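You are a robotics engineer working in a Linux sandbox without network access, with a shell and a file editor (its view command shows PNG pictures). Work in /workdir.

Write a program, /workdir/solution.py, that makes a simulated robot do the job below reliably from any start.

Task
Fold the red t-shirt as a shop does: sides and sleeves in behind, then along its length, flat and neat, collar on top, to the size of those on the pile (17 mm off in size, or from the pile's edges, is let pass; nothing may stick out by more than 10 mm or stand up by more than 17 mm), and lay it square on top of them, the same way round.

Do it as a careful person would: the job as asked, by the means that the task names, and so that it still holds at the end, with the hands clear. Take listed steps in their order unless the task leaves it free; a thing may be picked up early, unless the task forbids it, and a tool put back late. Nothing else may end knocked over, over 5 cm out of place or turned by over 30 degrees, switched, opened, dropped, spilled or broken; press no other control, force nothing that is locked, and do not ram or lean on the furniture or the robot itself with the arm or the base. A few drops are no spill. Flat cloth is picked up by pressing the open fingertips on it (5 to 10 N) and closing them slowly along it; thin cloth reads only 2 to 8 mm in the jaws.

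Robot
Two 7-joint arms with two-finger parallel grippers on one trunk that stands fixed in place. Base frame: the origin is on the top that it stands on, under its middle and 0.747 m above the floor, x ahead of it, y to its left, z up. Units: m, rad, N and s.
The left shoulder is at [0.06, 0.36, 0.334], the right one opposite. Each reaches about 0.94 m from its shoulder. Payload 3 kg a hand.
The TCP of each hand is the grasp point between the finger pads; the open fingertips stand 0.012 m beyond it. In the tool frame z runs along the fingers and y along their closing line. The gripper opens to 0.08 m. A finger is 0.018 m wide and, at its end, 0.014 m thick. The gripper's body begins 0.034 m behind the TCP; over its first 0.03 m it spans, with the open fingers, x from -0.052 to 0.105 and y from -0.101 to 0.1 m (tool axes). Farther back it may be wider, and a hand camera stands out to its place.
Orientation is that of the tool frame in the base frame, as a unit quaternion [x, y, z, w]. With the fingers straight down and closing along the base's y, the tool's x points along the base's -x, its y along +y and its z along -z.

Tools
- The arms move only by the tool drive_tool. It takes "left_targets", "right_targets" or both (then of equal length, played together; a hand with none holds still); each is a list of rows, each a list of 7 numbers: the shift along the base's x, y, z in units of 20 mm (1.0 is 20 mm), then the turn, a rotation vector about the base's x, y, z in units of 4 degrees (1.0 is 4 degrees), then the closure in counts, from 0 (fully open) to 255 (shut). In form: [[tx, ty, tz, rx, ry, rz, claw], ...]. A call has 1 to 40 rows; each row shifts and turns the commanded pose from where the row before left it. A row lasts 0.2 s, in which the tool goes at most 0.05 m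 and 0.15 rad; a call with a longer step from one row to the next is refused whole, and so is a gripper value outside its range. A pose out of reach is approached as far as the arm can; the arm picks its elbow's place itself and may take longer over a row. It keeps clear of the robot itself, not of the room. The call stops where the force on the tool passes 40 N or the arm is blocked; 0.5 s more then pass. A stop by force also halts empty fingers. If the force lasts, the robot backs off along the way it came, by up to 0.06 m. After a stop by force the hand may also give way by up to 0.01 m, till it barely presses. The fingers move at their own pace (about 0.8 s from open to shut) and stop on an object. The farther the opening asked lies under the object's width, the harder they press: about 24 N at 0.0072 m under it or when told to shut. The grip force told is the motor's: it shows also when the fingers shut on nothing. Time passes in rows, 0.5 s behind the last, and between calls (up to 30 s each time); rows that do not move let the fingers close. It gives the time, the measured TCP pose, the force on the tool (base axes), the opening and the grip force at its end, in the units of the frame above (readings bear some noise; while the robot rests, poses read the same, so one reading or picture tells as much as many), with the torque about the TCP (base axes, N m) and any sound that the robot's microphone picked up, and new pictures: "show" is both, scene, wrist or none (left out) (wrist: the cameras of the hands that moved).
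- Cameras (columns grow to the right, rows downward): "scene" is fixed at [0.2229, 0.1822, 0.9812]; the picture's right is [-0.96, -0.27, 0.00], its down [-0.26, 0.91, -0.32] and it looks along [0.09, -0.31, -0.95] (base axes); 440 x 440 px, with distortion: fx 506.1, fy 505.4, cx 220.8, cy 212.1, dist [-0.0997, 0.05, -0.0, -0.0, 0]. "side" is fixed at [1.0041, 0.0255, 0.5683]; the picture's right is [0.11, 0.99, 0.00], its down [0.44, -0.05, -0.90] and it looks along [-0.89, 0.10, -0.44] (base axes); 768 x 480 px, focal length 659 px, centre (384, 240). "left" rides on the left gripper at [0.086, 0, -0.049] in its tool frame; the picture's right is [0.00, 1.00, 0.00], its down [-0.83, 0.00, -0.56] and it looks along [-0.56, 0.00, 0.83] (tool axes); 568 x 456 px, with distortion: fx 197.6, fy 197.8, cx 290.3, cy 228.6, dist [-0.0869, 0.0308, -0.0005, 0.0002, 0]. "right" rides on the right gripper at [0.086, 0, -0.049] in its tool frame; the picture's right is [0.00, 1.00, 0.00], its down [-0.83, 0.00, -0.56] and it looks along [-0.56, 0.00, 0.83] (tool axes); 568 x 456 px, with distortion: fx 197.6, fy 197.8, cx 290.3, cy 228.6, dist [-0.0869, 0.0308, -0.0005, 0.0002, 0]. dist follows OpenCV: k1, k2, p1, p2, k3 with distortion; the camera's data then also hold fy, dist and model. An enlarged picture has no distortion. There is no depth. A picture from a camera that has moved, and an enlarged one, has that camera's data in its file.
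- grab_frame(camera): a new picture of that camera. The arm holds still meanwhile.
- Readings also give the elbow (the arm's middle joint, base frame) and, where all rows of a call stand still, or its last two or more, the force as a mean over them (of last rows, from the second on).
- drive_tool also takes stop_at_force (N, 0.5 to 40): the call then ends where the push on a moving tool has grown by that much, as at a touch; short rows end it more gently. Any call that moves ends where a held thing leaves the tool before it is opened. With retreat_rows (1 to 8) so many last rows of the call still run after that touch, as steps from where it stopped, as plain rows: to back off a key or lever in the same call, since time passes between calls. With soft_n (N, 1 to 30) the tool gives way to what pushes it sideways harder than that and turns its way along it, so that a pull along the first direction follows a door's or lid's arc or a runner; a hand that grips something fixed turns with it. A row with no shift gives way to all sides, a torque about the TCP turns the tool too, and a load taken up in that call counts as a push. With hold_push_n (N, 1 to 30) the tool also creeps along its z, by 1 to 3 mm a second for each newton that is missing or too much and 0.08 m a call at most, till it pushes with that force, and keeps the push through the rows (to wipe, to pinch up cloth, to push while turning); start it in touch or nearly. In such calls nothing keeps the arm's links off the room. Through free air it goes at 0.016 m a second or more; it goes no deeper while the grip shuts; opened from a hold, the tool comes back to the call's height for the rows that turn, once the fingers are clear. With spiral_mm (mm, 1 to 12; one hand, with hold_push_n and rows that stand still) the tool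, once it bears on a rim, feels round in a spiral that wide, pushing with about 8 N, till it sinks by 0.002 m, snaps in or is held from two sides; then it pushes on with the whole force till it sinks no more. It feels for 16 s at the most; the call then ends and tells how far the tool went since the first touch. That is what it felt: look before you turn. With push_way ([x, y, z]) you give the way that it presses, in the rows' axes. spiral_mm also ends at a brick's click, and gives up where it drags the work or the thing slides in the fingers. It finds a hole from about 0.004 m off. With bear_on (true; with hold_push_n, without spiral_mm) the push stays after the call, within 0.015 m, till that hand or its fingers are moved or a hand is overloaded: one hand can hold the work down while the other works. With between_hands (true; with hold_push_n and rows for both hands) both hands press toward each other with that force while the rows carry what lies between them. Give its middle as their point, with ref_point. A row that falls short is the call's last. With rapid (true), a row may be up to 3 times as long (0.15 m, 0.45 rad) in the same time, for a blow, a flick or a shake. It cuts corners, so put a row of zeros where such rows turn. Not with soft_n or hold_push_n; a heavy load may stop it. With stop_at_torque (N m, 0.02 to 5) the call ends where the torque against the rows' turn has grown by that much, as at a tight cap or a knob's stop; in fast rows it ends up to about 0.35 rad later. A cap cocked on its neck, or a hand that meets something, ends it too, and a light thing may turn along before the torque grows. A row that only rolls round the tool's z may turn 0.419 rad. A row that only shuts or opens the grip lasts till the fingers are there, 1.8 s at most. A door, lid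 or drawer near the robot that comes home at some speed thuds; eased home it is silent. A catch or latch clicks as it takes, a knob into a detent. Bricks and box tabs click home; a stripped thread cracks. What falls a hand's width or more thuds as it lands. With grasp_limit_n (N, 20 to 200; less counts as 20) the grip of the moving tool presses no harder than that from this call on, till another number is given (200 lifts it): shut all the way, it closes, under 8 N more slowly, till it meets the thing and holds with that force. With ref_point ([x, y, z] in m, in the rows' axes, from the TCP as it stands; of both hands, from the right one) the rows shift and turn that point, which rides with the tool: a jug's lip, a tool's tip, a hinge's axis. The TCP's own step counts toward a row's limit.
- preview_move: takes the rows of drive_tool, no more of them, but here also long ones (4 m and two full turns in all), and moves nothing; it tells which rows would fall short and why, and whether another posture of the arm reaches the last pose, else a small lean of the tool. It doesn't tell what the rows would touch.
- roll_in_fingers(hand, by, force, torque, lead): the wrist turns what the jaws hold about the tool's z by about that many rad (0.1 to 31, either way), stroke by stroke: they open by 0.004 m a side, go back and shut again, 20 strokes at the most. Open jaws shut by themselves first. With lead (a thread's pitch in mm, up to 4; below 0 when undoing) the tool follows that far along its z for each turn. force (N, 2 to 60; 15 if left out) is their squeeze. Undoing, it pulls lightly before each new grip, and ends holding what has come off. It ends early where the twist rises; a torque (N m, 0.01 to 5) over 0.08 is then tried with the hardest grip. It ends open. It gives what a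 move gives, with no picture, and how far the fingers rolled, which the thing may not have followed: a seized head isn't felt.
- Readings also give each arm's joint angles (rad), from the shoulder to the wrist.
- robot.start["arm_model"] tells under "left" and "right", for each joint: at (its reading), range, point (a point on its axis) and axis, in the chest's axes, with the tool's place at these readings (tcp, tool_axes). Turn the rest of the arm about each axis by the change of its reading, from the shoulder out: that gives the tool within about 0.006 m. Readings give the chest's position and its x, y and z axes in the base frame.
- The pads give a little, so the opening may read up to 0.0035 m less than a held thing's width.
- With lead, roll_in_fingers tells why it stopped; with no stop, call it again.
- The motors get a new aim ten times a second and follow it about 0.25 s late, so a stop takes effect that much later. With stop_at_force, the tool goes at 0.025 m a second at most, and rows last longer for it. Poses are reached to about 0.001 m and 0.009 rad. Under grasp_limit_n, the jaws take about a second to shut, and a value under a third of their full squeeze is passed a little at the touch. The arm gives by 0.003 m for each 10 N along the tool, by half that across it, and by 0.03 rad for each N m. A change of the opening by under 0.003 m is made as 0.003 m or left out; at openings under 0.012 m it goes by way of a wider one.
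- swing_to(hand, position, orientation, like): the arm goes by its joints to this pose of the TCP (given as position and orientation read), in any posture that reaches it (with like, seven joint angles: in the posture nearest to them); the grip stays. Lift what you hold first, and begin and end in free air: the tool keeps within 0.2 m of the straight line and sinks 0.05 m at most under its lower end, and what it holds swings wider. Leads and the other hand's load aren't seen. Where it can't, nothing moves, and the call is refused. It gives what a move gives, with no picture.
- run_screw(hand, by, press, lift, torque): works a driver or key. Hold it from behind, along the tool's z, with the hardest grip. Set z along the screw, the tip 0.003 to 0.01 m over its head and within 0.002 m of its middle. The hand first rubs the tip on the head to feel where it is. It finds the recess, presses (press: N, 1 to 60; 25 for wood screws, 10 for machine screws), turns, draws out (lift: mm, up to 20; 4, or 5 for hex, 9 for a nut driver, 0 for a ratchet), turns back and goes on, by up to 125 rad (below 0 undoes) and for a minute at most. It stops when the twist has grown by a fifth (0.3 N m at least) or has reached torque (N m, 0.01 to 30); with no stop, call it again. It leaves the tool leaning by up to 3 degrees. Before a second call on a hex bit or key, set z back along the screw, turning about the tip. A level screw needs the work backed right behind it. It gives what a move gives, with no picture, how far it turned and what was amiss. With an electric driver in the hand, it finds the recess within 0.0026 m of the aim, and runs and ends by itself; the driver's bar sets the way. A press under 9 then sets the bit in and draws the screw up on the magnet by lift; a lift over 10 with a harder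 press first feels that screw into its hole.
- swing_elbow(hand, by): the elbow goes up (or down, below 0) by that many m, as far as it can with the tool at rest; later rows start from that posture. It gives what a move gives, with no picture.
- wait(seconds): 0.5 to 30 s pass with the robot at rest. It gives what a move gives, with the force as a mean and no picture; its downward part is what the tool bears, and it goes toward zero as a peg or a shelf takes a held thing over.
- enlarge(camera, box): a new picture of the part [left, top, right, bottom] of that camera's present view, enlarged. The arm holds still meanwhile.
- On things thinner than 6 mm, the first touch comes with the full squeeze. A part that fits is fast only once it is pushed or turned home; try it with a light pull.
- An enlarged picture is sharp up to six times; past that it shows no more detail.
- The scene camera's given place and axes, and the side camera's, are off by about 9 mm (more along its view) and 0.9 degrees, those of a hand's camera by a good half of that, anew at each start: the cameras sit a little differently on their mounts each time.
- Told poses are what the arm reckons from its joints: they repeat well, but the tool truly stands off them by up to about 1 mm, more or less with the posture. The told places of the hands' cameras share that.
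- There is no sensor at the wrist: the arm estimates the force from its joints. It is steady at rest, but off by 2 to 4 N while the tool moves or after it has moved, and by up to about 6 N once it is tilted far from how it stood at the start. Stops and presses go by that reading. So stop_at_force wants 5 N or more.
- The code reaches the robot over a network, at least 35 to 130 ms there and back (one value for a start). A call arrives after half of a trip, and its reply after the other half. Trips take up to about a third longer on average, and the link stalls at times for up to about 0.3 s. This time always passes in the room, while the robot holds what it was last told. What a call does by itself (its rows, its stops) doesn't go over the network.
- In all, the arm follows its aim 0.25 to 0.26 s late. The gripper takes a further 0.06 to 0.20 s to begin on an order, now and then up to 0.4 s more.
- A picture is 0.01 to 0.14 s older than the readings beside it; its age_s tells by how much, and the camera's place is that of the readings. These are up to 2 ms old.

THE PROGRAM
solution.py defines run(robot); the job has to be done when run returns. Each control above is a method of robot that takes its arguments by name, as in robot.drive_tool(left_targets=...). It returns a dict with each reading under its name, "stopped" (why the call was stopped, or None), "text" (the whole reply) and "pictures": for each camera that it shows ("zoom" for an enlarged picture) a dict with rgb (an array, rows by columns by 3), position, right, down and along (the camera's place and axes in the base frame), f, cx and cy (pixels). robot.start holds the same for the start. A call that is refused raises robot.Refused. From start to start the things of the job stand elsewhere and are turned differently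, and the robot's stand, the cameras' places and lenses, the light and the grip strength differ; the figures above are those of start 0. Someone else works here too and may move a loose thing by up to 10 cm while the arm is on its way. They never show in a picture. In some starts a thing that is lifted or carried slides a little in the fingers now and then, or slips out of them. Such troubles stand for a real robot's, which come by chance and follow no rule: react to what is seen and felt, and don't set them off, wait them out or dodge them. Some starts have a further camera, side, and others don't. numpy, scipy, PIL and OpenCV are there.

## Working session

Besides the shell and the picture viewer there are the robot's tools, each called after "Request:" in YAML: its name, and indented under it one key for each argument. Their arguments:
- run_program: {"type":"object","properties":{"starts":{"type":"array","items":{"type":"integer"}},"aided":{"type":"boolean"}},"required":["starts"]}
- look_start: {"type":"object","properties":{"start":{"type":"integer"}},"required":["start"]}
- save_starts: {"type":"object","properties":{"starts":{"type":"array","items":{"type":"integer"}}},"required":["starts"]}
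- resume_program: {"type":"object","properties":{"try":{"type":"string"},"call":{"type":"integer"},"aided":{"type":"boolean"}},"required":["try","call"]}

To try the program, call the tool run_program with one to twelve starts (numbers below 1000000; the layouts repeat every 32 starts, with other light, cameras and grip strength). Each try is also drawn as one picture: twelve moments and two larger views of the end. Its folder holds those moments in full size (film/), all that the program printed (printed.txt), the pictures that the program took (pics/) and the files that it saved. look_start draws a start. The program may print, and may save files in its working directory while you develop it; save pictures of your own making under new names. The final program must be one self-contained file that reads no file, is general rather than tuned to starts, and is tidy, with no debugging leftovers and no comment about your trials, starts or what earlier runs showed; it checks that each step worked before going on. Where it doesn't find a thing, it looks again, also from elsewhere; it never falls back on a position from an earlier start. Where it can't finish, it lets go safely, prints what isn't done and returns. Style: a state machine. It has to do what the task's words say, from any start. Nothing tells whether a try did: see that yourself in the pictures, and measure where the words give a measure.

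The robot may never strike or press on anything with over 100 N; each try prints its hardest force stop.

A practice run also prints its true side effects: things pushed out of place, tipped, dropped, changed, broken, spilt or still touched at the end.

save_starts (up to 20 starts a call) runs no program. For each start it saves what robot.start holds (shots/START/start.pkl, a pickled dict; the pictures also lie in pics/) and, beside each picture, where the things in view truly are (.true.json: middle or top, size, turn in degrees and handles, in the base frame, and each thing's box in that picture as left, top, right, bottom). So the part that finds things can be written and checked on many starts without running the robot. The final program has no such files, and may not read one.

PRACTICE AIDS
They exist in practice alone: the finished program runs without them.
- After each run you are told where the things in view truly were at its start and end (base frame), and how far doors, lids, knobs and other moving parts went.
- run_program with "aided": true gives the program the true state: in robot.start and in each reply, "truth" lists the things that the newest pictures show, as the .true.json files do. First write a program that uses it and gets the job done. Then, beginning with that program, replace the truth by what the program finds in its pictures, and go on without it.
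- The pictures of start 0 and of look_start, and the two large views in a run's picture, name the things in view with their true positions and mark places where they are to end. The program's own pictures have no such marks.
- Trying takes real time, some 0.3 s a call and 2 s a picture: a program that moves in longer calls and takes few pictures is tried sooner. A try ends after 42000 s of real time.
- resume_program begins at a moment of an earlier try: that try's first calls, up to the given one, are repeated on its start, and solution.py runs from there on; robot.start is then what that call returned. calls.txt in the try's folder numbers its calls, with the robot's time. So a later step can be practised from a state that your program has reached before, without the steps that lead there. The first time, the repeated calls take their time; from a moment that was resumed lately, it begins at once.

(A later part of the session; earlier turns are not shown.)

View /workdir/v/a.png

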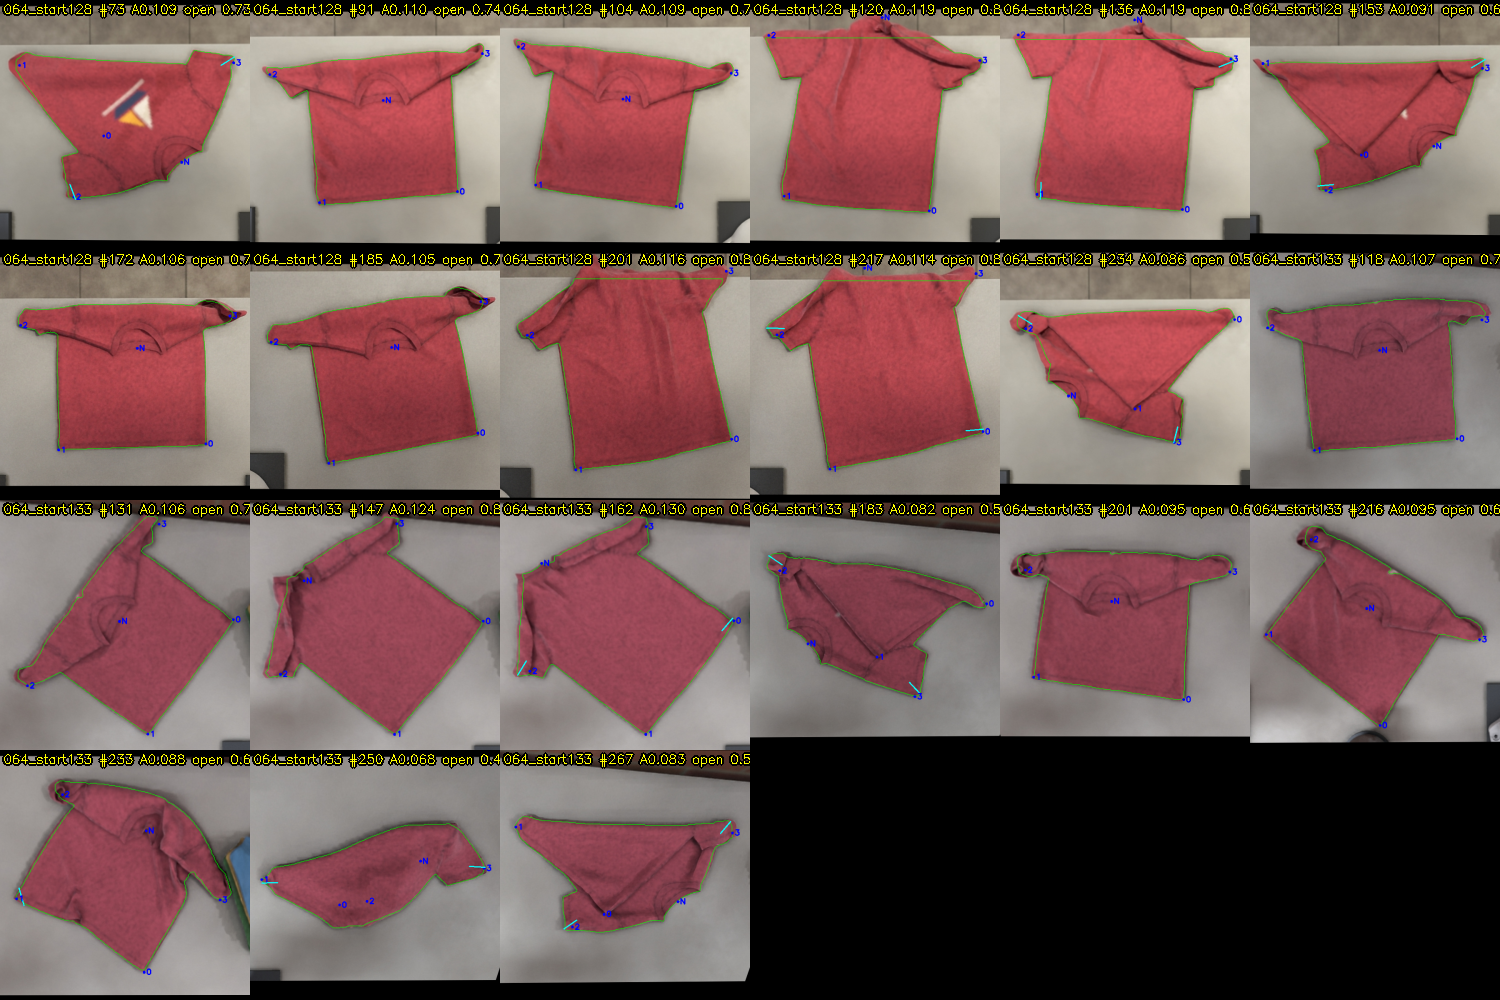

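```bash
mkdir -p /tmp/w; cd /workdir/dev; wc -l m*.py; cat m00_head.py; cat m50_job.py
```

```text
    64 m00_head.py
   448 m10_motion.py
   109 m20_camera.py
   296 m30_sight.py
   469 m40_hands.py
   608 m50_job.py
    12 map1.py
    10 mk.py
    13 mkl.py
  2029 total
import copy
import itertools
import math

import cv2
import numpy as np
from scipy import ndimage, optimize
from scipy.spatial.transform import Rotation

HANDS = ("left", "right")
OTHER = {"left": "right", "right": "left"}
SIDE = {"left": 1.0, "right": -1.0}
UP = np.array([0.0, 0.0, 1.0])
SHUT = 255


class Trouble(Exception):
    """A step did not work out; the message says what is amiss."""


class NoWay(Trouble):
    """A planned move is out of reach or not clear."""


class Lost(Trouble):
    """The t-shirt is not where the hands look for it."""


class Untidy(Trouble):
    """The folds came out so badly that the t-shirt has to be spread out again."""


def unit(v):
    v = np.asarray(v, float)
    return v / max(np.linalg.norm(v), 1e-9)


def norm(v):
    return float(np.linalg.norm(v))


def perp(v):
    return np.array([-v[1], v[0]])


def heading(v):
    return math.degrees(math.atan2(v[1], v[0]))


def direction(degrees):
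    return np.array([math.cos(math.radians(degrees)), math.sin(math.radians(degrees))])


def wrap(degrees):
    return (degrees + 180.0) % 360.0 - 180.0


def at(xy, z):
    return np.array([xy[0], xy[1], z], float)


def claw_for(opening):
    return max(0, round(SHUT * (1.0 - opening / 0.08)))



# ----------------------------------------------------------------------------------------------
# The job, as a state machine: each state does one step and gives the state that follows.
# ----------------------------------------------------------------------------------------------

# The size to fold to: the shirt loses some length and gains some width on its way to the pile.
FOLDED, TOLERANCE, STICKING_OUT = np.array([0.235, 0.181]), 0.017, 0.012
WIDTH, SIDE_DRIFT, LENGTH_DRIFT = FOLDED[1] - 0.007, 0.008, -0.003
# The middle of the room that the spread shirt takes, and its radius.
WORK_MIDDLE, WORK_RADIUS = np.array([0.3, 0.0]), 0.26
PILE_SHIFTS = Grid((-0.26, -0.46), (0.33, 0.47), 0.02).xy.reshape(-1, 2).round(3)
MOST_STEPS, MOST_TROUBLES = 150, 12


def cheapest(choices, cost, enough):
    """The lowest cost and its choice; the search ends at one that is low enough."""
    best = (math.inf, None)
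    for choice in choices:
        best = min(best, (cost(choice), choice), key=lambda pair: pair[0])
        if best[0] < enough:
            break
    return best


def scattered(shifts, prices, count):
    """So many of the shifts, by price, with no two close together."""
    prices = prices.copy()
    for _ in range(count):
        shift = shifts[prices.argmin()]
        prices[np.linalg.norm(shifts - shift, axis=1) < 0.045] = np.inf
        yield shift


class Fold:
    """A fold in the shirt's own axes.

    Each span is a place to pinch and the place to lay it on. The fingers close along one heading, and let go at this height.
    """

    def __init__(self, spans, closing, height, price=0.0):
        self.spans, self.closing, self.height, self.price = spans, closing, height, price
        self.crease = spans.mean(axis=1)
        if closing:
            self.crease[:, 0] = 0.0, SHOULDER


class Job:
    def __init__(self, robot):
        self.bench = Bench(robot)
        self.body = self.bench.body
        self.outline = self.frame = self.goal = self.home = self.shift = None
        self.released, self.edges, self.creases = {}, {}, {}
        self.strokes = self.slides = self.misses = 0
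        self.ridged = False
        self.resume = self.survey
        self.undone = "the t-shirt is not folded"

    def run(self):
        state, troubles = self.resume, 0
        for _ in range(MOST_STEPS):
            try:
                state = state()
            except Trouble as trouble:
                print(f"{state.__name__}: {trouble}")
                troubles += 1
                if isinstance(trouble, Lost) or troubles == MOST_TROUBLES:
                    break
                if isinstance(trouble, Untidy):
                    self.resume, self.undone = self.make_room, "the t-shirt is not folded"
                state = self.recover
            if state is None:
                return
        self.give_up()

    def recover(self):
        self.bench.let_go()
        return self.resume

    def give_up(self):
        try:
            self.bench.let_go()
            if self.home is not None:
                self.return_pile()
        except Trouble as trouble:
            print(f"clearing up: {trouble}")
        print(f"Not done: {self.undone}.")

    # Getting to know the place

    def survey(self):
        """Finds the table's edge and the pile from high up."""
        bench, body = self.bench, self.body
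        balls = np.vstack([body.arms[h].balls(np.array(body.robot.start[h + "_joint angles"])) for h in HANDS])
        for view in WIDE_VIEWS:
            bench.view(*view)
            pictures = [bench.picture(h) for h in HANDS]
            if bench.table is None:
                table = bench.table = Table(pictures)
                # The room beyond the edge counts as free only where the arms stood in it at the start.
                open_ahead = (np.tile(BALL_RADII, 2) - table.inset(balls)).max() > 0.03
                behind = max(-table.normal @ arm.foot for arm in body.arms.values())
                body.walls = [(table.normal, table.far + (0.35 if open_ahead else 0.0)), (-table.normal, behind + 0.28)]
            try:
                bench.set_pile(Pile(pictures, bench.table))
            except Trouble:
                continue
            bench.table.settle_sides(bench.pile.frame.place(packet_pattern()))
            self.resume = self.gauge
            return self.gauge
        raise Lost("the pile is not in sight")

    def gauge(self):
        """Touches a bare spot of the table with each hand, and sets its camera right by the fingertips."""
        bench, body = self.bench, self.body
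        cloth = bench.look(0.02).points[::40]
        ring = [[*(0.1 * direction(a)), 0] for a in range(0, 360, 45)]
        heights = []
        for hand in HANDS:
            def price(origins, _):
                gaps = np.linalg.norm(origins[:, None] - cloth, axis=2).min(axis=1)
                return excess(0.12 - gaps) + 10 * np.linalg.norm(origins - [0.4, 0.1 * SIDE[hand]], axis=1)

            spot = bench.sites([0], ring, {hand: [[0, 0, 0]]}, price, 1)[0].origin
            plan = body.plan([{hand: [Way(at(spot, HOVER), heading(spot - body.arms[hand].foot), give=(30, 10, 0), claw=0),
                                      Way(at(spot, 0.012)), Way(at(spot, -0.025), speed=0.006), Way(at(spot, HOVER))]}])
            bench.begin(plan)
            bench.check(body.move(part(plan.ways, 0, 2)))
            self.place_camera(hand)
            if not body.move(part(plan.ways, 2, 3), stop_at_force=6):
                raise Trouble("the table top was not felt")
            heights.append(body.tip(hand)[2] - tip_rise(body.now[hand].pose[4]))
            bench.check(body.move(part(plan.ways, 3)))
            bench.rest()
        body.table = bench.table.height = float(np.mean(heights))
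        return self.align_cameras

    def place_camera(self, hand):
        pose = self.body.measured(hand)
        around = pose[:3] + np.array([[x, y, 0] for x in (-0.03, 0.025) for y in (-0.07, 0.07)]) @ rotation(pose).T
        self.bench.camera_shifts[hand] += camera_shift(self.bench.enlarged(hand, self.bench.picture(hand), around), pose)

    def align_cameras(self):
        """Turns each hand about its camera, and sets the camera's axes right so that its pictures agree."""
        bench, body = self.bench, self.body
        self.resume = self.make_room
        shots = {h: [(bench.picture(h), body.measured(h))] for h in HANDS}
        for yaw, pitch in ((-40, 18), (0, -15), (40, 18)):
            turned = rotation([0, 0, 0, yaw, pitch, 0])
            bench.check(body.move({h: [Way(picture.position + turned @ ((pose[:3] - picture.position) @ rotation(pose)),
                                           yaw, pitch, give=EXACT)] for h, ((picture, pose), *_) in shots.items()}))
            for hand in HANDS:
                shots[hand].append((bench.picture(hand), body.measured(hand)))
        bench.camera_turns = {h: camera_turn(*zip(*shots[h]), bench.table.height) for h in HANDS}
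        return self.make_room

    def make_room(self):
        """Draws the pile aside if it stands where the shirt has to be spread."""
        bench, pile = self.bench, self.bench.pile
        self.resume = self.make_room
        if pile.beside(WORK_MIDDLE) > WORK_RADIUS:
            return self.inspect
        outline = bench.look()
        outline = outline if pile.beside(outline.middle) > 0.03 else None
        hand = bench.nearest_first(pile.middle)[0]
        prices, bends = bench.routes(PILE_SHIFTS, outline)
        prices += (excess(WORK_RADIUS + 0.07 - pile.beside(WORK_MIDDLE - PILE_SHIFTS))
                   + 3 * bench.awkward(hand, pile.middle + PILE_SHIFTS, pile.top)
                   + excess(0.13 - bench.table.inset(pile.middle + PILE_SHIFTS)))
        self.shift_pile(PILE_SHIFTS[prices.argmin()], 0.025, outline)
        return self.inspect

    def shift_pile(self, shift, thickness, cloth=None):
        """Draws the pile along and looks where it has got to."""
        bench = self.bench
        self.home = bench.pile.middle if self.home is None else self.home
        bench.drag(shift, thickness, cloth)
        seen, = bench.look_at_pile(is_blue if cloth else is_red_or_blue)
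        if seen.area < 0.02:
            raise Trouble("the pile is not in sight")
        off = seen.middle - bench.pile.middle
        bench.set_pile(bench.pile.moved(off))
        if norm(off) > 0.03:
            raise Trouble("the pile has not come all the way")

    # Spreading the shirt out

    def inspect(self):
        """Looks at the unfolded shirt and chooses the next step."""
        self.resume, self.edges = self.inspect, {}
        outline = self.outline = self.bench.look()
        if self.bench.pile.beside(outline.points).min() < -0.02:
            return self.gather
        self.frame = outline.hem()
        if self.frame is not None:
            self.released = {hand: self.frame.place(SLEEVE_TIP * [1, SIDE[hand]]) for hand in HANDS}
            whole = outline.refine(self.frame, pattern())
            places = whole.place(mirrored([[0.15, 0.13, 0], [0.295, 0.185, 0], [0.325, 0.22, 0], [0.365, 0.15, 0],
                                           [0.4, 0.06, 0]])[:, :2])
            if self.strokes and outline.printed > 0.0015:
                return self.turn_round
            if self.strokes and ((outline.depth(places) > 0) | ~outline.shows(places)).all() and whole.scale.min() > 0.93:
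                self.frame = Frame(whole.origin, whole.angle)
                return self.fold_side
            if self.strokes < 2:
                return self.smooth
        return self.spread if self.far_corners() else self.draw_out

    def lowest_corners(self):
        """The corners that hung down while two hands held the shirt, the lowest one first."""
        hull = self.outline.hull()
        drops = (hull - self.released["right"]) @ perp(self.released["left"] - self.released["right"])
        return hull[np.argsort(-drops)[:max(1, np.sum(drops > 0.6 * drops.max()))]]

    def far_corners(self):
        """The two corners farthest apart, the left one first, but not the same two again; None if they are too close."""
        hull, again = self.outline.hull(), len(self.released) == 2
        pair = max(itertools.product(self.lowest_corners() if again else hull, hull), key=lambda p: norm(p[0] - p[1]))
        left, right = sorted(pair, key=lambda corner: -corner[1])
        return (left, right) if norm(left - right) > (0.36 if again else 0.41) and left[1] > right[1] + 0.1 else None

    def lead_corner(self):
        """The corner to draw the shirt out by, and the hand for it: the one that hung lowest, if the shirt has hung."""
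        if len(self.released) == 1:
            (hand, place), = self.released.items()
            return self.outline.farthest(place), OTHER[hand]
        if len(self.released) == 2:
            corner = self.lowest_corners()[0]
            return corner, self.bench.nearest_first(corner)[0]
        return self.outline.farthest(self.outline.middle), "right"

    def handle(self, plan, thickness):
        """Pinches, carries and lets go as planned."""
        self.misses += 1
        ways = self.bench.pinch(plan, self.outline, thickness)
        self.released, self.misses = {}, 0
        self.bench.carry(ways)

    def shake_out(self, plan):
        self.handle(plan, 0.008)
        self.released = {hand: ways[-3].tip[:2] for hand, ways in plan.ways.items()}
        self.strokes = self.slides = 0
        return self.inspect

    def inset(self, least):
        """How far from the edge to pinch: farther after each pinch that failed."""
        return least + 0.003 * min(self.misses, 3)

    def gather(self):
        """Brings the shirt to the free part of the table as a heap."""
        bench, floor = self.bench, self.bench.table.height
        level, lift = floor, 0.06 if bench.pile.beside(self.outline.points).min() > 0 else 0.35
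        if bench.pile.beside(self.outline.points).max() < 0.09:
            self.outline, level = *bench.look_at_pile(is_red), bench.pile.top
        outline = self.outline
        inner = outline.points[outline.depth(outline.points) > 0.5 * outline.depths[outline.mask].max()][::10]
        places = {h: inner[np.argmin(bench.awkward(h, inner, level) - 30 * outline.depth(inner)
                                     + excess(0.04 - bench.table.inset(inner)))] for h in HANDS}
        hand = min(HANDS, key=lambda h: bench.awkward(h, places[h], level) - SIDE[h] * places[h][1])
        place, goal = places[hand], bench.open_place(hand)
        bench.stand_aside(OTHER[hand])
        self.handle(self.body.plan(bench.pinching(
            {hand: bench.easy_grip(hand, place, 0.05)},
            {hand: [Way(at(place, level + lift)), Way(at(goal, level + lift), give=FREE), Way(at(goal, floor + 0.04))]},
            level)), 0.03)
        return self.inspect

    def draw_out(self):
        """Lifts the shirt by one corner and lays it down at full length, which shows the corner opposite."""
        return self.draw(*self.lead_corner())

    def turn_round(self):
        """Draws the shirt out with its sides changed over, so that it comes to lie on its other face next time."""
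        own = self.frame.own(self.outline.points)
        return self.draw(self.outline.points[np.argmax(own[:, 1] + 0.1 * own[:, 0])], "right")

    def draw(self, corner, hand):
        bench, level = self.bench, self.bench.table.height
        place, outward = self.outline.tip(corner, self.inset(0.012))
        if bench.awkward(hand, place, 0) + bench.crowded(place, 0.01) > 6:
< truncated lines 356-411 >
... not self.slides and not self.strokes:
            hands = {h: [[0.06, 0, 0], [STROKE_END + 0.03, 0, 0]] for h in HANDS}
            self.goal = self.fold_site(self.side_folds(pattern()), hands,
                                       lambda site: bench.cost(bench.stroking(site, start), 25))[1] or frame
            if np.linalg.norm(self.goal.place(HALF_SHIRT) - frame.place(HALF_SHIRT), axis=1).max() > 0.025:
                return self.slide
        self.strokes += 1
        bench.push(self.body.plan(bench.stroking(frame, start), 25), self.outline, 0.006)
        return self.inspect

    # Folding

    def shape(self):
        return pattern(self.edges.get(-1, -1.0), self.edges.get(1, 1.0))

    def check_folds(self):
        """Finds the shirt as it should lie by now, measures its side folds and chooses the next fold."""
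        self.resume = self.check_folds
        outline = self.outline = self.bench.look()
        fitted = outline.fit(self.shape(), self.frame.angle + np.arange(-60, 61, 4))
        frame = self.frame = Frame(fitted.origin, fitted.angle)
        if outline.agreement(frame.place(self.shape()), 0.015).mean() < 0.5:
            raise Untidy("the t-shirt has lost its shape")
        for side, wanted in self.edges.items():
            edge = outline.edge(frame, 1, side, 0.02, 0.39)
            self.creases[side] = np.poly1d(np.polyfit(*edge.T, 1) if len(edge) > 25 else [wanted])
            if (np.abs(edge[:, 1] - wanted) > 0.025).any():
                raise Untidy("a side fold is not straight")
        return self.fold_side if len(self.edges) < 2 else self.fold_length

    def side_folds(self, own):
        """The side folds to choose from, for a shirt with these places of its own. The nearer the hem, the better."""
        folds = []
        for side, along in itertools.product([s for s in (1, -1) if s not in self.edges], (0.0, 0.05, 0.1)):
            half, sleeve, spans = own * [1, side], SLEEVE_TIP, []
            if self.outline.shows(self.frame.place([SLEEVE_TIP * [1, side]]))[0]:
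                sleeve = half[np.argmax(half[:, 1] - 0.3 * np.abs(half[:, 0] - SLEEVE_TIP[0]))]
            for place in (half[np.argmax(half[:, 1] - np.abs(half[:, 0] - along))] + [self.inset(0.012), -self.inset(0.009)],
                          sleeve + [-0.003, -self.inset(0.012)]):
                crease = side * self.creases[-side](place[0]) + WIDTH if self.edges else WIDTH / 2
                spans.append([place, [place[0], 2 * (crease + SIDE_DRIFT) - place[1]]])
            folds.append(Fold(np.array(spans) * [1, side], 90, 0.014, 80 * along))
        return folds

    def fold_side(self):
        """Folds a side in over the back, sleeve and all."""
        self.resume = self.check_folds
        fold = self.make_fold(self.side_folds(self.frame.own(self.outline.points)))
        if fold is None:
            return self.slide
        side = int(np.sign(fold.spans[0, 0, 1]))
        self.edges[side] = fold.spans[..., 1].mean() - side * SIDE_DRIFT
        return self.check_folds

    def fold_length(self):
        """Folds the upper half back over the lower one, so that the collar comes to lie on top."""
        own = self.frame.own(self.outline.points)
        middle = (self.creases[1] + self.creases[-1]) / 2
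        shoulders = []
        for side in (1, -1):
            place = np.array([SHOULDER, self.creases[side](SHOULDER) - side * self.inset(0.017)])
            if self.outline.shows(self.frame.place([place + [0.01, 0]]))[0]:
                place[0] = own[np.abs(own[:, 1] - place[1]) < 0.002, 0].max()
            shoulders.append(place)
        crease, spans = LENGTH - FOLDED[0], []
        for along, across in shoulders - np.array([self.inset(0.027), 0]):
            landing = 2 * (crease + LENGTH_DRIFT) - along
            spans.append([[along, across], [landing, across + middle(landing) - middle(along)]])
        if self.make_fold([Fold(np.array(spans), 0, 0.022)]) is None:
            return self.slide
        self.frame = Frame(self.frame.place([crease, middle(crease)]), self.frame.angle + 180)
        self.shift = None
        return self.measure_pile

    def fold_price(self, fold, site, shifts=0.0):
        """A rough price for a fold with the shirt lying in this frame, or shifted from there."""
        bench, spans, prices = self.bench, site.place(fold.spans) + shifts, []
        for left, right in itertools.permutations(np.moveaxis(spans, -3, 0)):
            prices.append(bench.awkward("left", left, 0) + bench.awkward("right", right, 0)
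                          + 0.05 * excess(right[..., 1] - left[..., 1] + 0.15 - 0.6 * np.linalg.norm(left - right, axis=-1)))
        grips, ends = spans[..., 0, :], site.place([fold.crease]) + shifts
        return (fold.price + np.min(np.sum(prices, axis=-1), axis=0) + excess(-0.01 - bench.table.inset(ends)).sum(axis=(-1, -2))
                + 4 * excess(0.03 - bench.table.inset(grips), 0.09 - grips[..., 0]).sum(axis=-1))

    def fold_options(self, folds, site):
        """The most promising of these folds with the shirt lying in this frame, and the ways to make it."""
        fold = min(folds, key=lambda f: self.fold_price(f, site))
        spans = site.place(fold.spans)
        on_table = self.bench.table.inset(spans[:, 0]).min() > 0.012
        return fold, self.bench.folding(spans, site.angle + fold.closing, fold.height) if on_table else []

    def fold_site(self, folds, hands=None, first=lambda site: 0.0):
        """The cost of one of these folds where the shirt would lie best for it, and its frame there.

        hands and first give the places and the cost of a move that comes before the fold.
        """
        bench, frame, cloth = self.bench, self.frame, self.shape()[::10]
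        middle, loose = cloth.mean(axis=0), np.isin(np.sign(cloth[:, 1]), list(self.edges), invert=True)

        def price(origins, angle):
            turn = Frame((0, 0), angle)
            hanging = np.maximum(0, -bench.table.inset(origins[:, None] + turn.place(cloth))).mean(axis=1)
            shifts = origins + turn.place(middle) - frame.place(middle)
            halfway = Frame(frame.place(middle), (angle + frame.angle) / 2).place(cloth - middle) + shifts[:, None] / 2
            return (np.min([self.fold_price(fold, turn, origins[:, None, None]) for fold in folds], axis=0)
                    + ((angle - frame.angle) / (40 if self.edges else 20)) ** 2 + 500 * hanging + 30 * excess(hanging - 0.025)
                    + 0.02 * excess(np.linalg.norm(shifts, axis=1)) + 0.3 * bench.crowded(halfway, -0.01, 0.15).sum(axis=1))

        turns = np.arange(-108, 109, 6) if self.edges else np.arange(-60, 61, 5)
        return cheapest(bench.sites(frame.angle + turns, np.c_[cloth, 0.3 * loose], hands or {}, price, 10),
                        lambda site: max(bench.cost(self.fold_options(folds, site)[1], 25), first(site)), 35)

    def make_fold(self, folds):
        """Makes one of these folds and gives it. Where there is no room, gives None and sets the goal to slide the shirt to."""
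        fold, options = self.fold_options(folds, self.frame)
        here = self.bench.cost(options, 25)
        if here > 50 and self.slides < 4:
            there, self.goal = self.fold_site(folds)
            if there < 0.6 * here:
                return None
        if here == math.inf:
            raise Untidy("there is no room to fold the t-shirt where it lies")
        self.handle(self.body.plan(options, 25), 0.002 if len(self.edges) < 2 else 0.006)
        self.slides = 0
        return fold

    def slide(self):
        """Slides the flat shirt toward where there is room for the next step."""
        bench = self.bench
        places = self.frame.own(self.outline.grid.xy[::16, ::16].reshape(-1, 2))
        places = places[(self.outline.depth(self.frame.place(places)) > 0.025) & (places[:, 0] < 0.38)]
        middle = places.mean(axis=0)
        goals = [self.frame.toward(self.goal, share, middle) for share in (1.0, 0.6, 0.35)]
        goal = cheapest(goals, lambda site: bench.cost(bench.sliding(places, self.frame, site), 20), 60)[1] or self.goal
        bench.push(self.body.plan(bench.sliding(places, self.frame, goal), 20), self.outline, 0.002 + 0.005 * len(self.edges))
        self.frame = goal
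        self.slides += 1
        return self.resume

    # Laying the shirt on the pile

    def measure_pile(self):
        """Measures the pile from close above, and finds how far it has to come for both hands to reach over it."""
        bench, pile = self.bench, self.bench.pile
        self.resume = self.measure_pile
        bench.rest()
        first, second, above = bench.look_down(pile.middle, pile.top, (-0.05, 0.05, 0.0))
        pile.measure_height(first, second, bench.table)
        pile.measure([above], bench.table)
        self.shift = self.pile_shift() if self.shift is None else np.zeros(2)
        return self.check_packet

    def pile_shift(self):
        bench, pile = self.bench, self.bench.pile

        def cost(shift):
            stand = pile.moved(shift)
            return bench.cost(bench.laying(stand.frame, stand.top + 0.05, stand), pile=stand) + 8 * shift.any()

        prices = bench.routes(PILE_SHIFTS)[0]
        for hand in HANDS:
            across = SIDE[hand] * np.sign(pile.frame.axes[1, 1]) * 0.05
            for along, height in ((0.03, 0.08), (0.225, 0.26)):
                prices += bench.awkward(hand, pile.frame.place([along, across]) + PILE_SHIFTS, height)
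        shift = cheapest([np.zeros(2), *scattered(PILE_SHIFTS, prices, 8)], cost, 30)[1]
        return np.zeros(2) if shift is None else shift

    def check_packet(self):
        """Measures the folded shirt on the table and chooses what has to be moved before it can go on the pile."""
        bench = self.bench
        self.resume = self.check_packet
        outline = self.outline = bench.look(0.012)
        cloth = packet_pattern(FOLDED)
        fitted = outline.fit(cloth, self.frame.angle + np.arange(-40, 41, 4))
        self.frame = Frame(fitted.origin, fitted.angle)
        longer, wider = np.ptp(self.frame.own(outline.points), axis=0) - FOLDED
        # A collar that stands up makes the shirt look short, and falls flat when it is carried.
        if not -0.055 < longer < 0.02 or abs(wider) > 0.022 or outline.printed < 0.001:
            raise Untidy("the folded t-shirt has not got the size of the others, with its front on top")
        self.undone = "the folded t-shirt does not lie on the pile"
        stands, cloth = [bench.pile.moved(leg) for leg in (bench.routes(self.shift[None])[1][0], self.shift)], cloth[::10]

        def in_the_way(xy):
            return sum(excess(0.025 - stand.beside(xy)).sum(axis=-1) for stand in stands) * self.shift.any()

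        def price(origins, angle):
            return ((wrap(angle - bench.pile.frame.angle) / 25) ** 2
                    + 3 * in_the_way(origins[:, None] + Frame((0, 0), angle).place(cloth))
                    + 20 * np.linalg.norm(origins + 0.11 * direction(angle) - [0.35, 0], axis=1))

        def cost(site):
            if in_the_way(site.place(cloth)) > 4:
                return math.inf
            return bench.cost(bench.laying(site, bench.table.height, stands[1]), 25, stands[1])

        here = cost(self.frame)
        if here > 60 and self.slides < 3:
            grips = {h: [[0.03, SIDE[h] * np.sign(bench.pile.frame.axes[1, 1]) * 0.05, 0]] for h in HANDS}
            sites = bench.sites(self.frame.angle + np.arange(-70, 71, 5), np.c_[cloth, 0 * cloth[:, 0]], grips, price)
            there, goal = cheapest(sites, cost, 45)
            if there <= 0.7 * here:
                self.goal = goal or sites[0]
                return self.slide
        return self.fetch_pile if self.shift.any() and here < math.inf else self.carry

    def fetch_pile(self):
        """Draws the pile to where both hands reach over it."""
        self.resume = self.measure_pile
        self.shift_pile(self.shift, 0.008, self.outline)
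        return self.measure_pile

    def carry(self):
        """Lays the folded shirt on the pile: with both hands, which keeps it flatter, or else with one."""
        bench, level = self.bench, self.bench.table.height
        try:
            plan = self.body.plan(bench.laying(self.frame, level, bench.pile), 25)
        except NoWay:
            hand = bench.nearest_first(bench.pile.middle)[0]
            bench.stand_aside(OTHER[hand])
            plan = self.body.plan(bench.laying(self.frame, level, bench.pile, [hand]))
        ways = bench.pinch(plan, self.outline, 0.012)
        self.resume, self.ridged = self.check_pile, len(ways) == 1
        bench.carry(ways)
        return self.pat

    def pat(self):
        """Presses the fold flat. A ridge along the front is smoothed first, by opening the fingers on it."""
        bench = self.bench
        bench.rest()
        strokes = [([0.15, 0], 0.025, 0.06), ([0.085, 0], 0.025, 0.06)] if self.ridged else [([0.1, 0], 0.05, 0.05)]
        for own, first, last in strokes + [([0.028, 0.04], 0.05, 0.05), ([0.028, -0.04], 0.05, 0.05)]:
            try:
                plan = self.body.plan(bench.patting(own, first), 40)
            except NoWay:
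                continue
            (hand, tip), = bench.touch(plan, None, 0.012).items()
            bench.check(self.body.move({hand: [Way(tip, claw=claw_for(opening)) for opening in np.arange(first, last + 0.001, 0.007)]
                                        + plan.ways[hand][1::-1]}))
        return self.check_pile

    def check_pile(self):
        """Compares the edges of the shirt with those of the pile under it."""
        pile = self.bench.pile
        self.resume = self.check_pile
        shirt, both = self.bench.look_at_pile(is_red, is_red_or_blue)
        if not shirt.area or pile.beside(shirt.points).min() > 0:
            return self.check_packet
        self.outline, beyond = shirt, pile.overhang(shirt.points)
        print(f"edges beyond those of the pile, in mm: {np.round(1000 * beyond.T).astype(int).tolist()}")
        uncovered = pile.overhang(both.points) - beyond
        if beyond.max() > STICKING_OUT or max(-beyond.min(), uncovered.max(), np.abs(beyond.sum(axis=0)).max()) > TOLERANCE:
            raise Untidy("the t-shirt does not lie square on the pile")
        self.undone, self.resume = "the pile is not back in its place", self.finish
        return self.finish

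    def return_pile(self):
        """Draws the pile back to where it stood."""
        self.bench.rest()
        if norm(self.home - self.bench.pile.middle) > 0.02:
            self.shift_pile(self.home - self.bench.pile.middle, 0.016)
        self.home = None
        return self.finish

    def finish(self):
        if self.home is not None:
            return self.return_pile
        self.bench.rest()
        print("Done: the red t-shirt lies folded on the pile.")
        return None


def run(robot):
    Job(robot).run()
```

```bash
cd /workdir/dev; sed -n 286,350p m50_job.py
```

```text
        options = []
        for site in bench.sites(across + np.arange(-45, 46, 5), cloth, hands, lambda origins, angle: (
                ((angle - across) / 30) ** 2 + 0.1 * excess(-SIDE[hand] * origins[:, 1] - 0.22)
                + 10 * np.linalg.norm(origins + 0.26 * direction(angle) - [0.33, 0], axis=1)), 4):
            ways = [Way(at((place + self.outline.middle) / 2, level + 0.2), give=FREE),
                    Way(at(site.place([-0.03, 0]), level + 0.53), give=FREE), Way(rows=2),
                    Way(at(site.place([0.08, 0]), level + 0.42), give=FREE),
                    Way(at(site.place([0.45, 0]), level + 0.07), give=FREE),
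                    Way(at(site.place([0.52, 0]), level + 0.02), give=FREE)]
            options += bench.pinching({hand: Grip(place, outward + 90, 12, 0.032)}, {hand: ways})
        try:
            plan = self.body.plan(options)
        except NoWay:
            return self.gather
        return self.shake_out(plan)

    def spread(self):
        """Hangs the shirt between two corners and lays it down away from the robot."""
        bench, level = self.bench, self.bench.table.height
        grips = {h: Grip(*self.outline.tip(corner, self.inset(0.016)), 45, 0.036)
                 for h, corner in zip(HANDS, self.far_corners())}
        apart = norm(grips["left"].place - grips["right"].place)
        half = np.clip(0.44, apart + 0.005, apart + 0.06) / 2
        cloth = mirrored([[0, 0.16, 0], [0.15, 0.17, 0], [0.3, 0.22, 0.11]])
        hands = {h: [[-0.04, SIDE[h] * half, 0.33], [0.28, SIDE[h] * half, 0.02], [0, SIDE[h] * 0.15, 0]] for h in HANDS}
        options = []
        for site in bench.sites(range(-30, 31, 5), cloth, hands, lambda origins, angle: (
                (angle / 15) ** 2 + 20 * np.linalg.norm(origins - [0.16, 0], axis=1)
                + 200 * np.maximum(0, 0.33 - bench.table.inset(origins)))):
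            room = min(bench.table.inset(site.place([0, side * half])) for side in (1, -1))
            end = min(0.28, (room - 0.04) / (site.axes[0] @ bench.table.normal))
            path = [(0.12, 0.365, 0.24), (-0.04, 0.365, 0.24), (-0.01, 0.29, 0.14), (end, 0.305 - end, 0.24)]
            ways = {h: [Way(at(site.place([along, SIDE[h] * half]), level + height), give=FREE, speed=speed)
                        for along, height, speed in path] + [Way(at(site.place([end, SIDE[h] * half]), level + 0.02))]
                    for h in HANDS}
            for hand, (first, *_) in ways.items():
                first.spin = wrap(site.angle + 90 * SIDE[hand] - grips[hand].closing)
            options += bench.pinching(grips, ways)
        try:
            plan = self.body.plan(options, 25)
        except NoWay:
            return self.draw_out
        return self.shake_out(plan)

    def smooth(self):
        """Slides the shirt to where it can be folded, and strokes open the collar end, which lies folded over."""
        bench, frame = self.bench, self.frame
        own = frame.own(self.outline.points)
        fold = own[np.abs(own[:, 1]) < 0.06, 0].max()
        start = np.clip(2 * fold - LENGTH + 0.035 + 0.03 * self.strokes, 0.13, fold - 0.04)
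        if not self.slides and not self.strokes:
            hands = {h: [[0.06, 0, 0], [STROKE_END + 0.03, 0, 0]] for h in HANDS}
            self.goal = self.fold_site(self.side_folds(pattern()), hands,
                                       lambda site: bench.cost(bench.stroking(site, start), 25))[1] or frame
            if np.linalg.norm(self.goal.place(HALF_SHIRT) - frame.place(HALF_SHIRT), axis=1).max() > 0.025:
                return self.slide
        self.strokes += 1
        bench.push(self.body.plan(bench.stroking(frame, start), 25), self.outline, 0.006)
        return self.inspect

    # Folding

    def shape(self):
        return pattern(self.edges.get(-1, -1.0), self.edges.get(1, 1.0))
```

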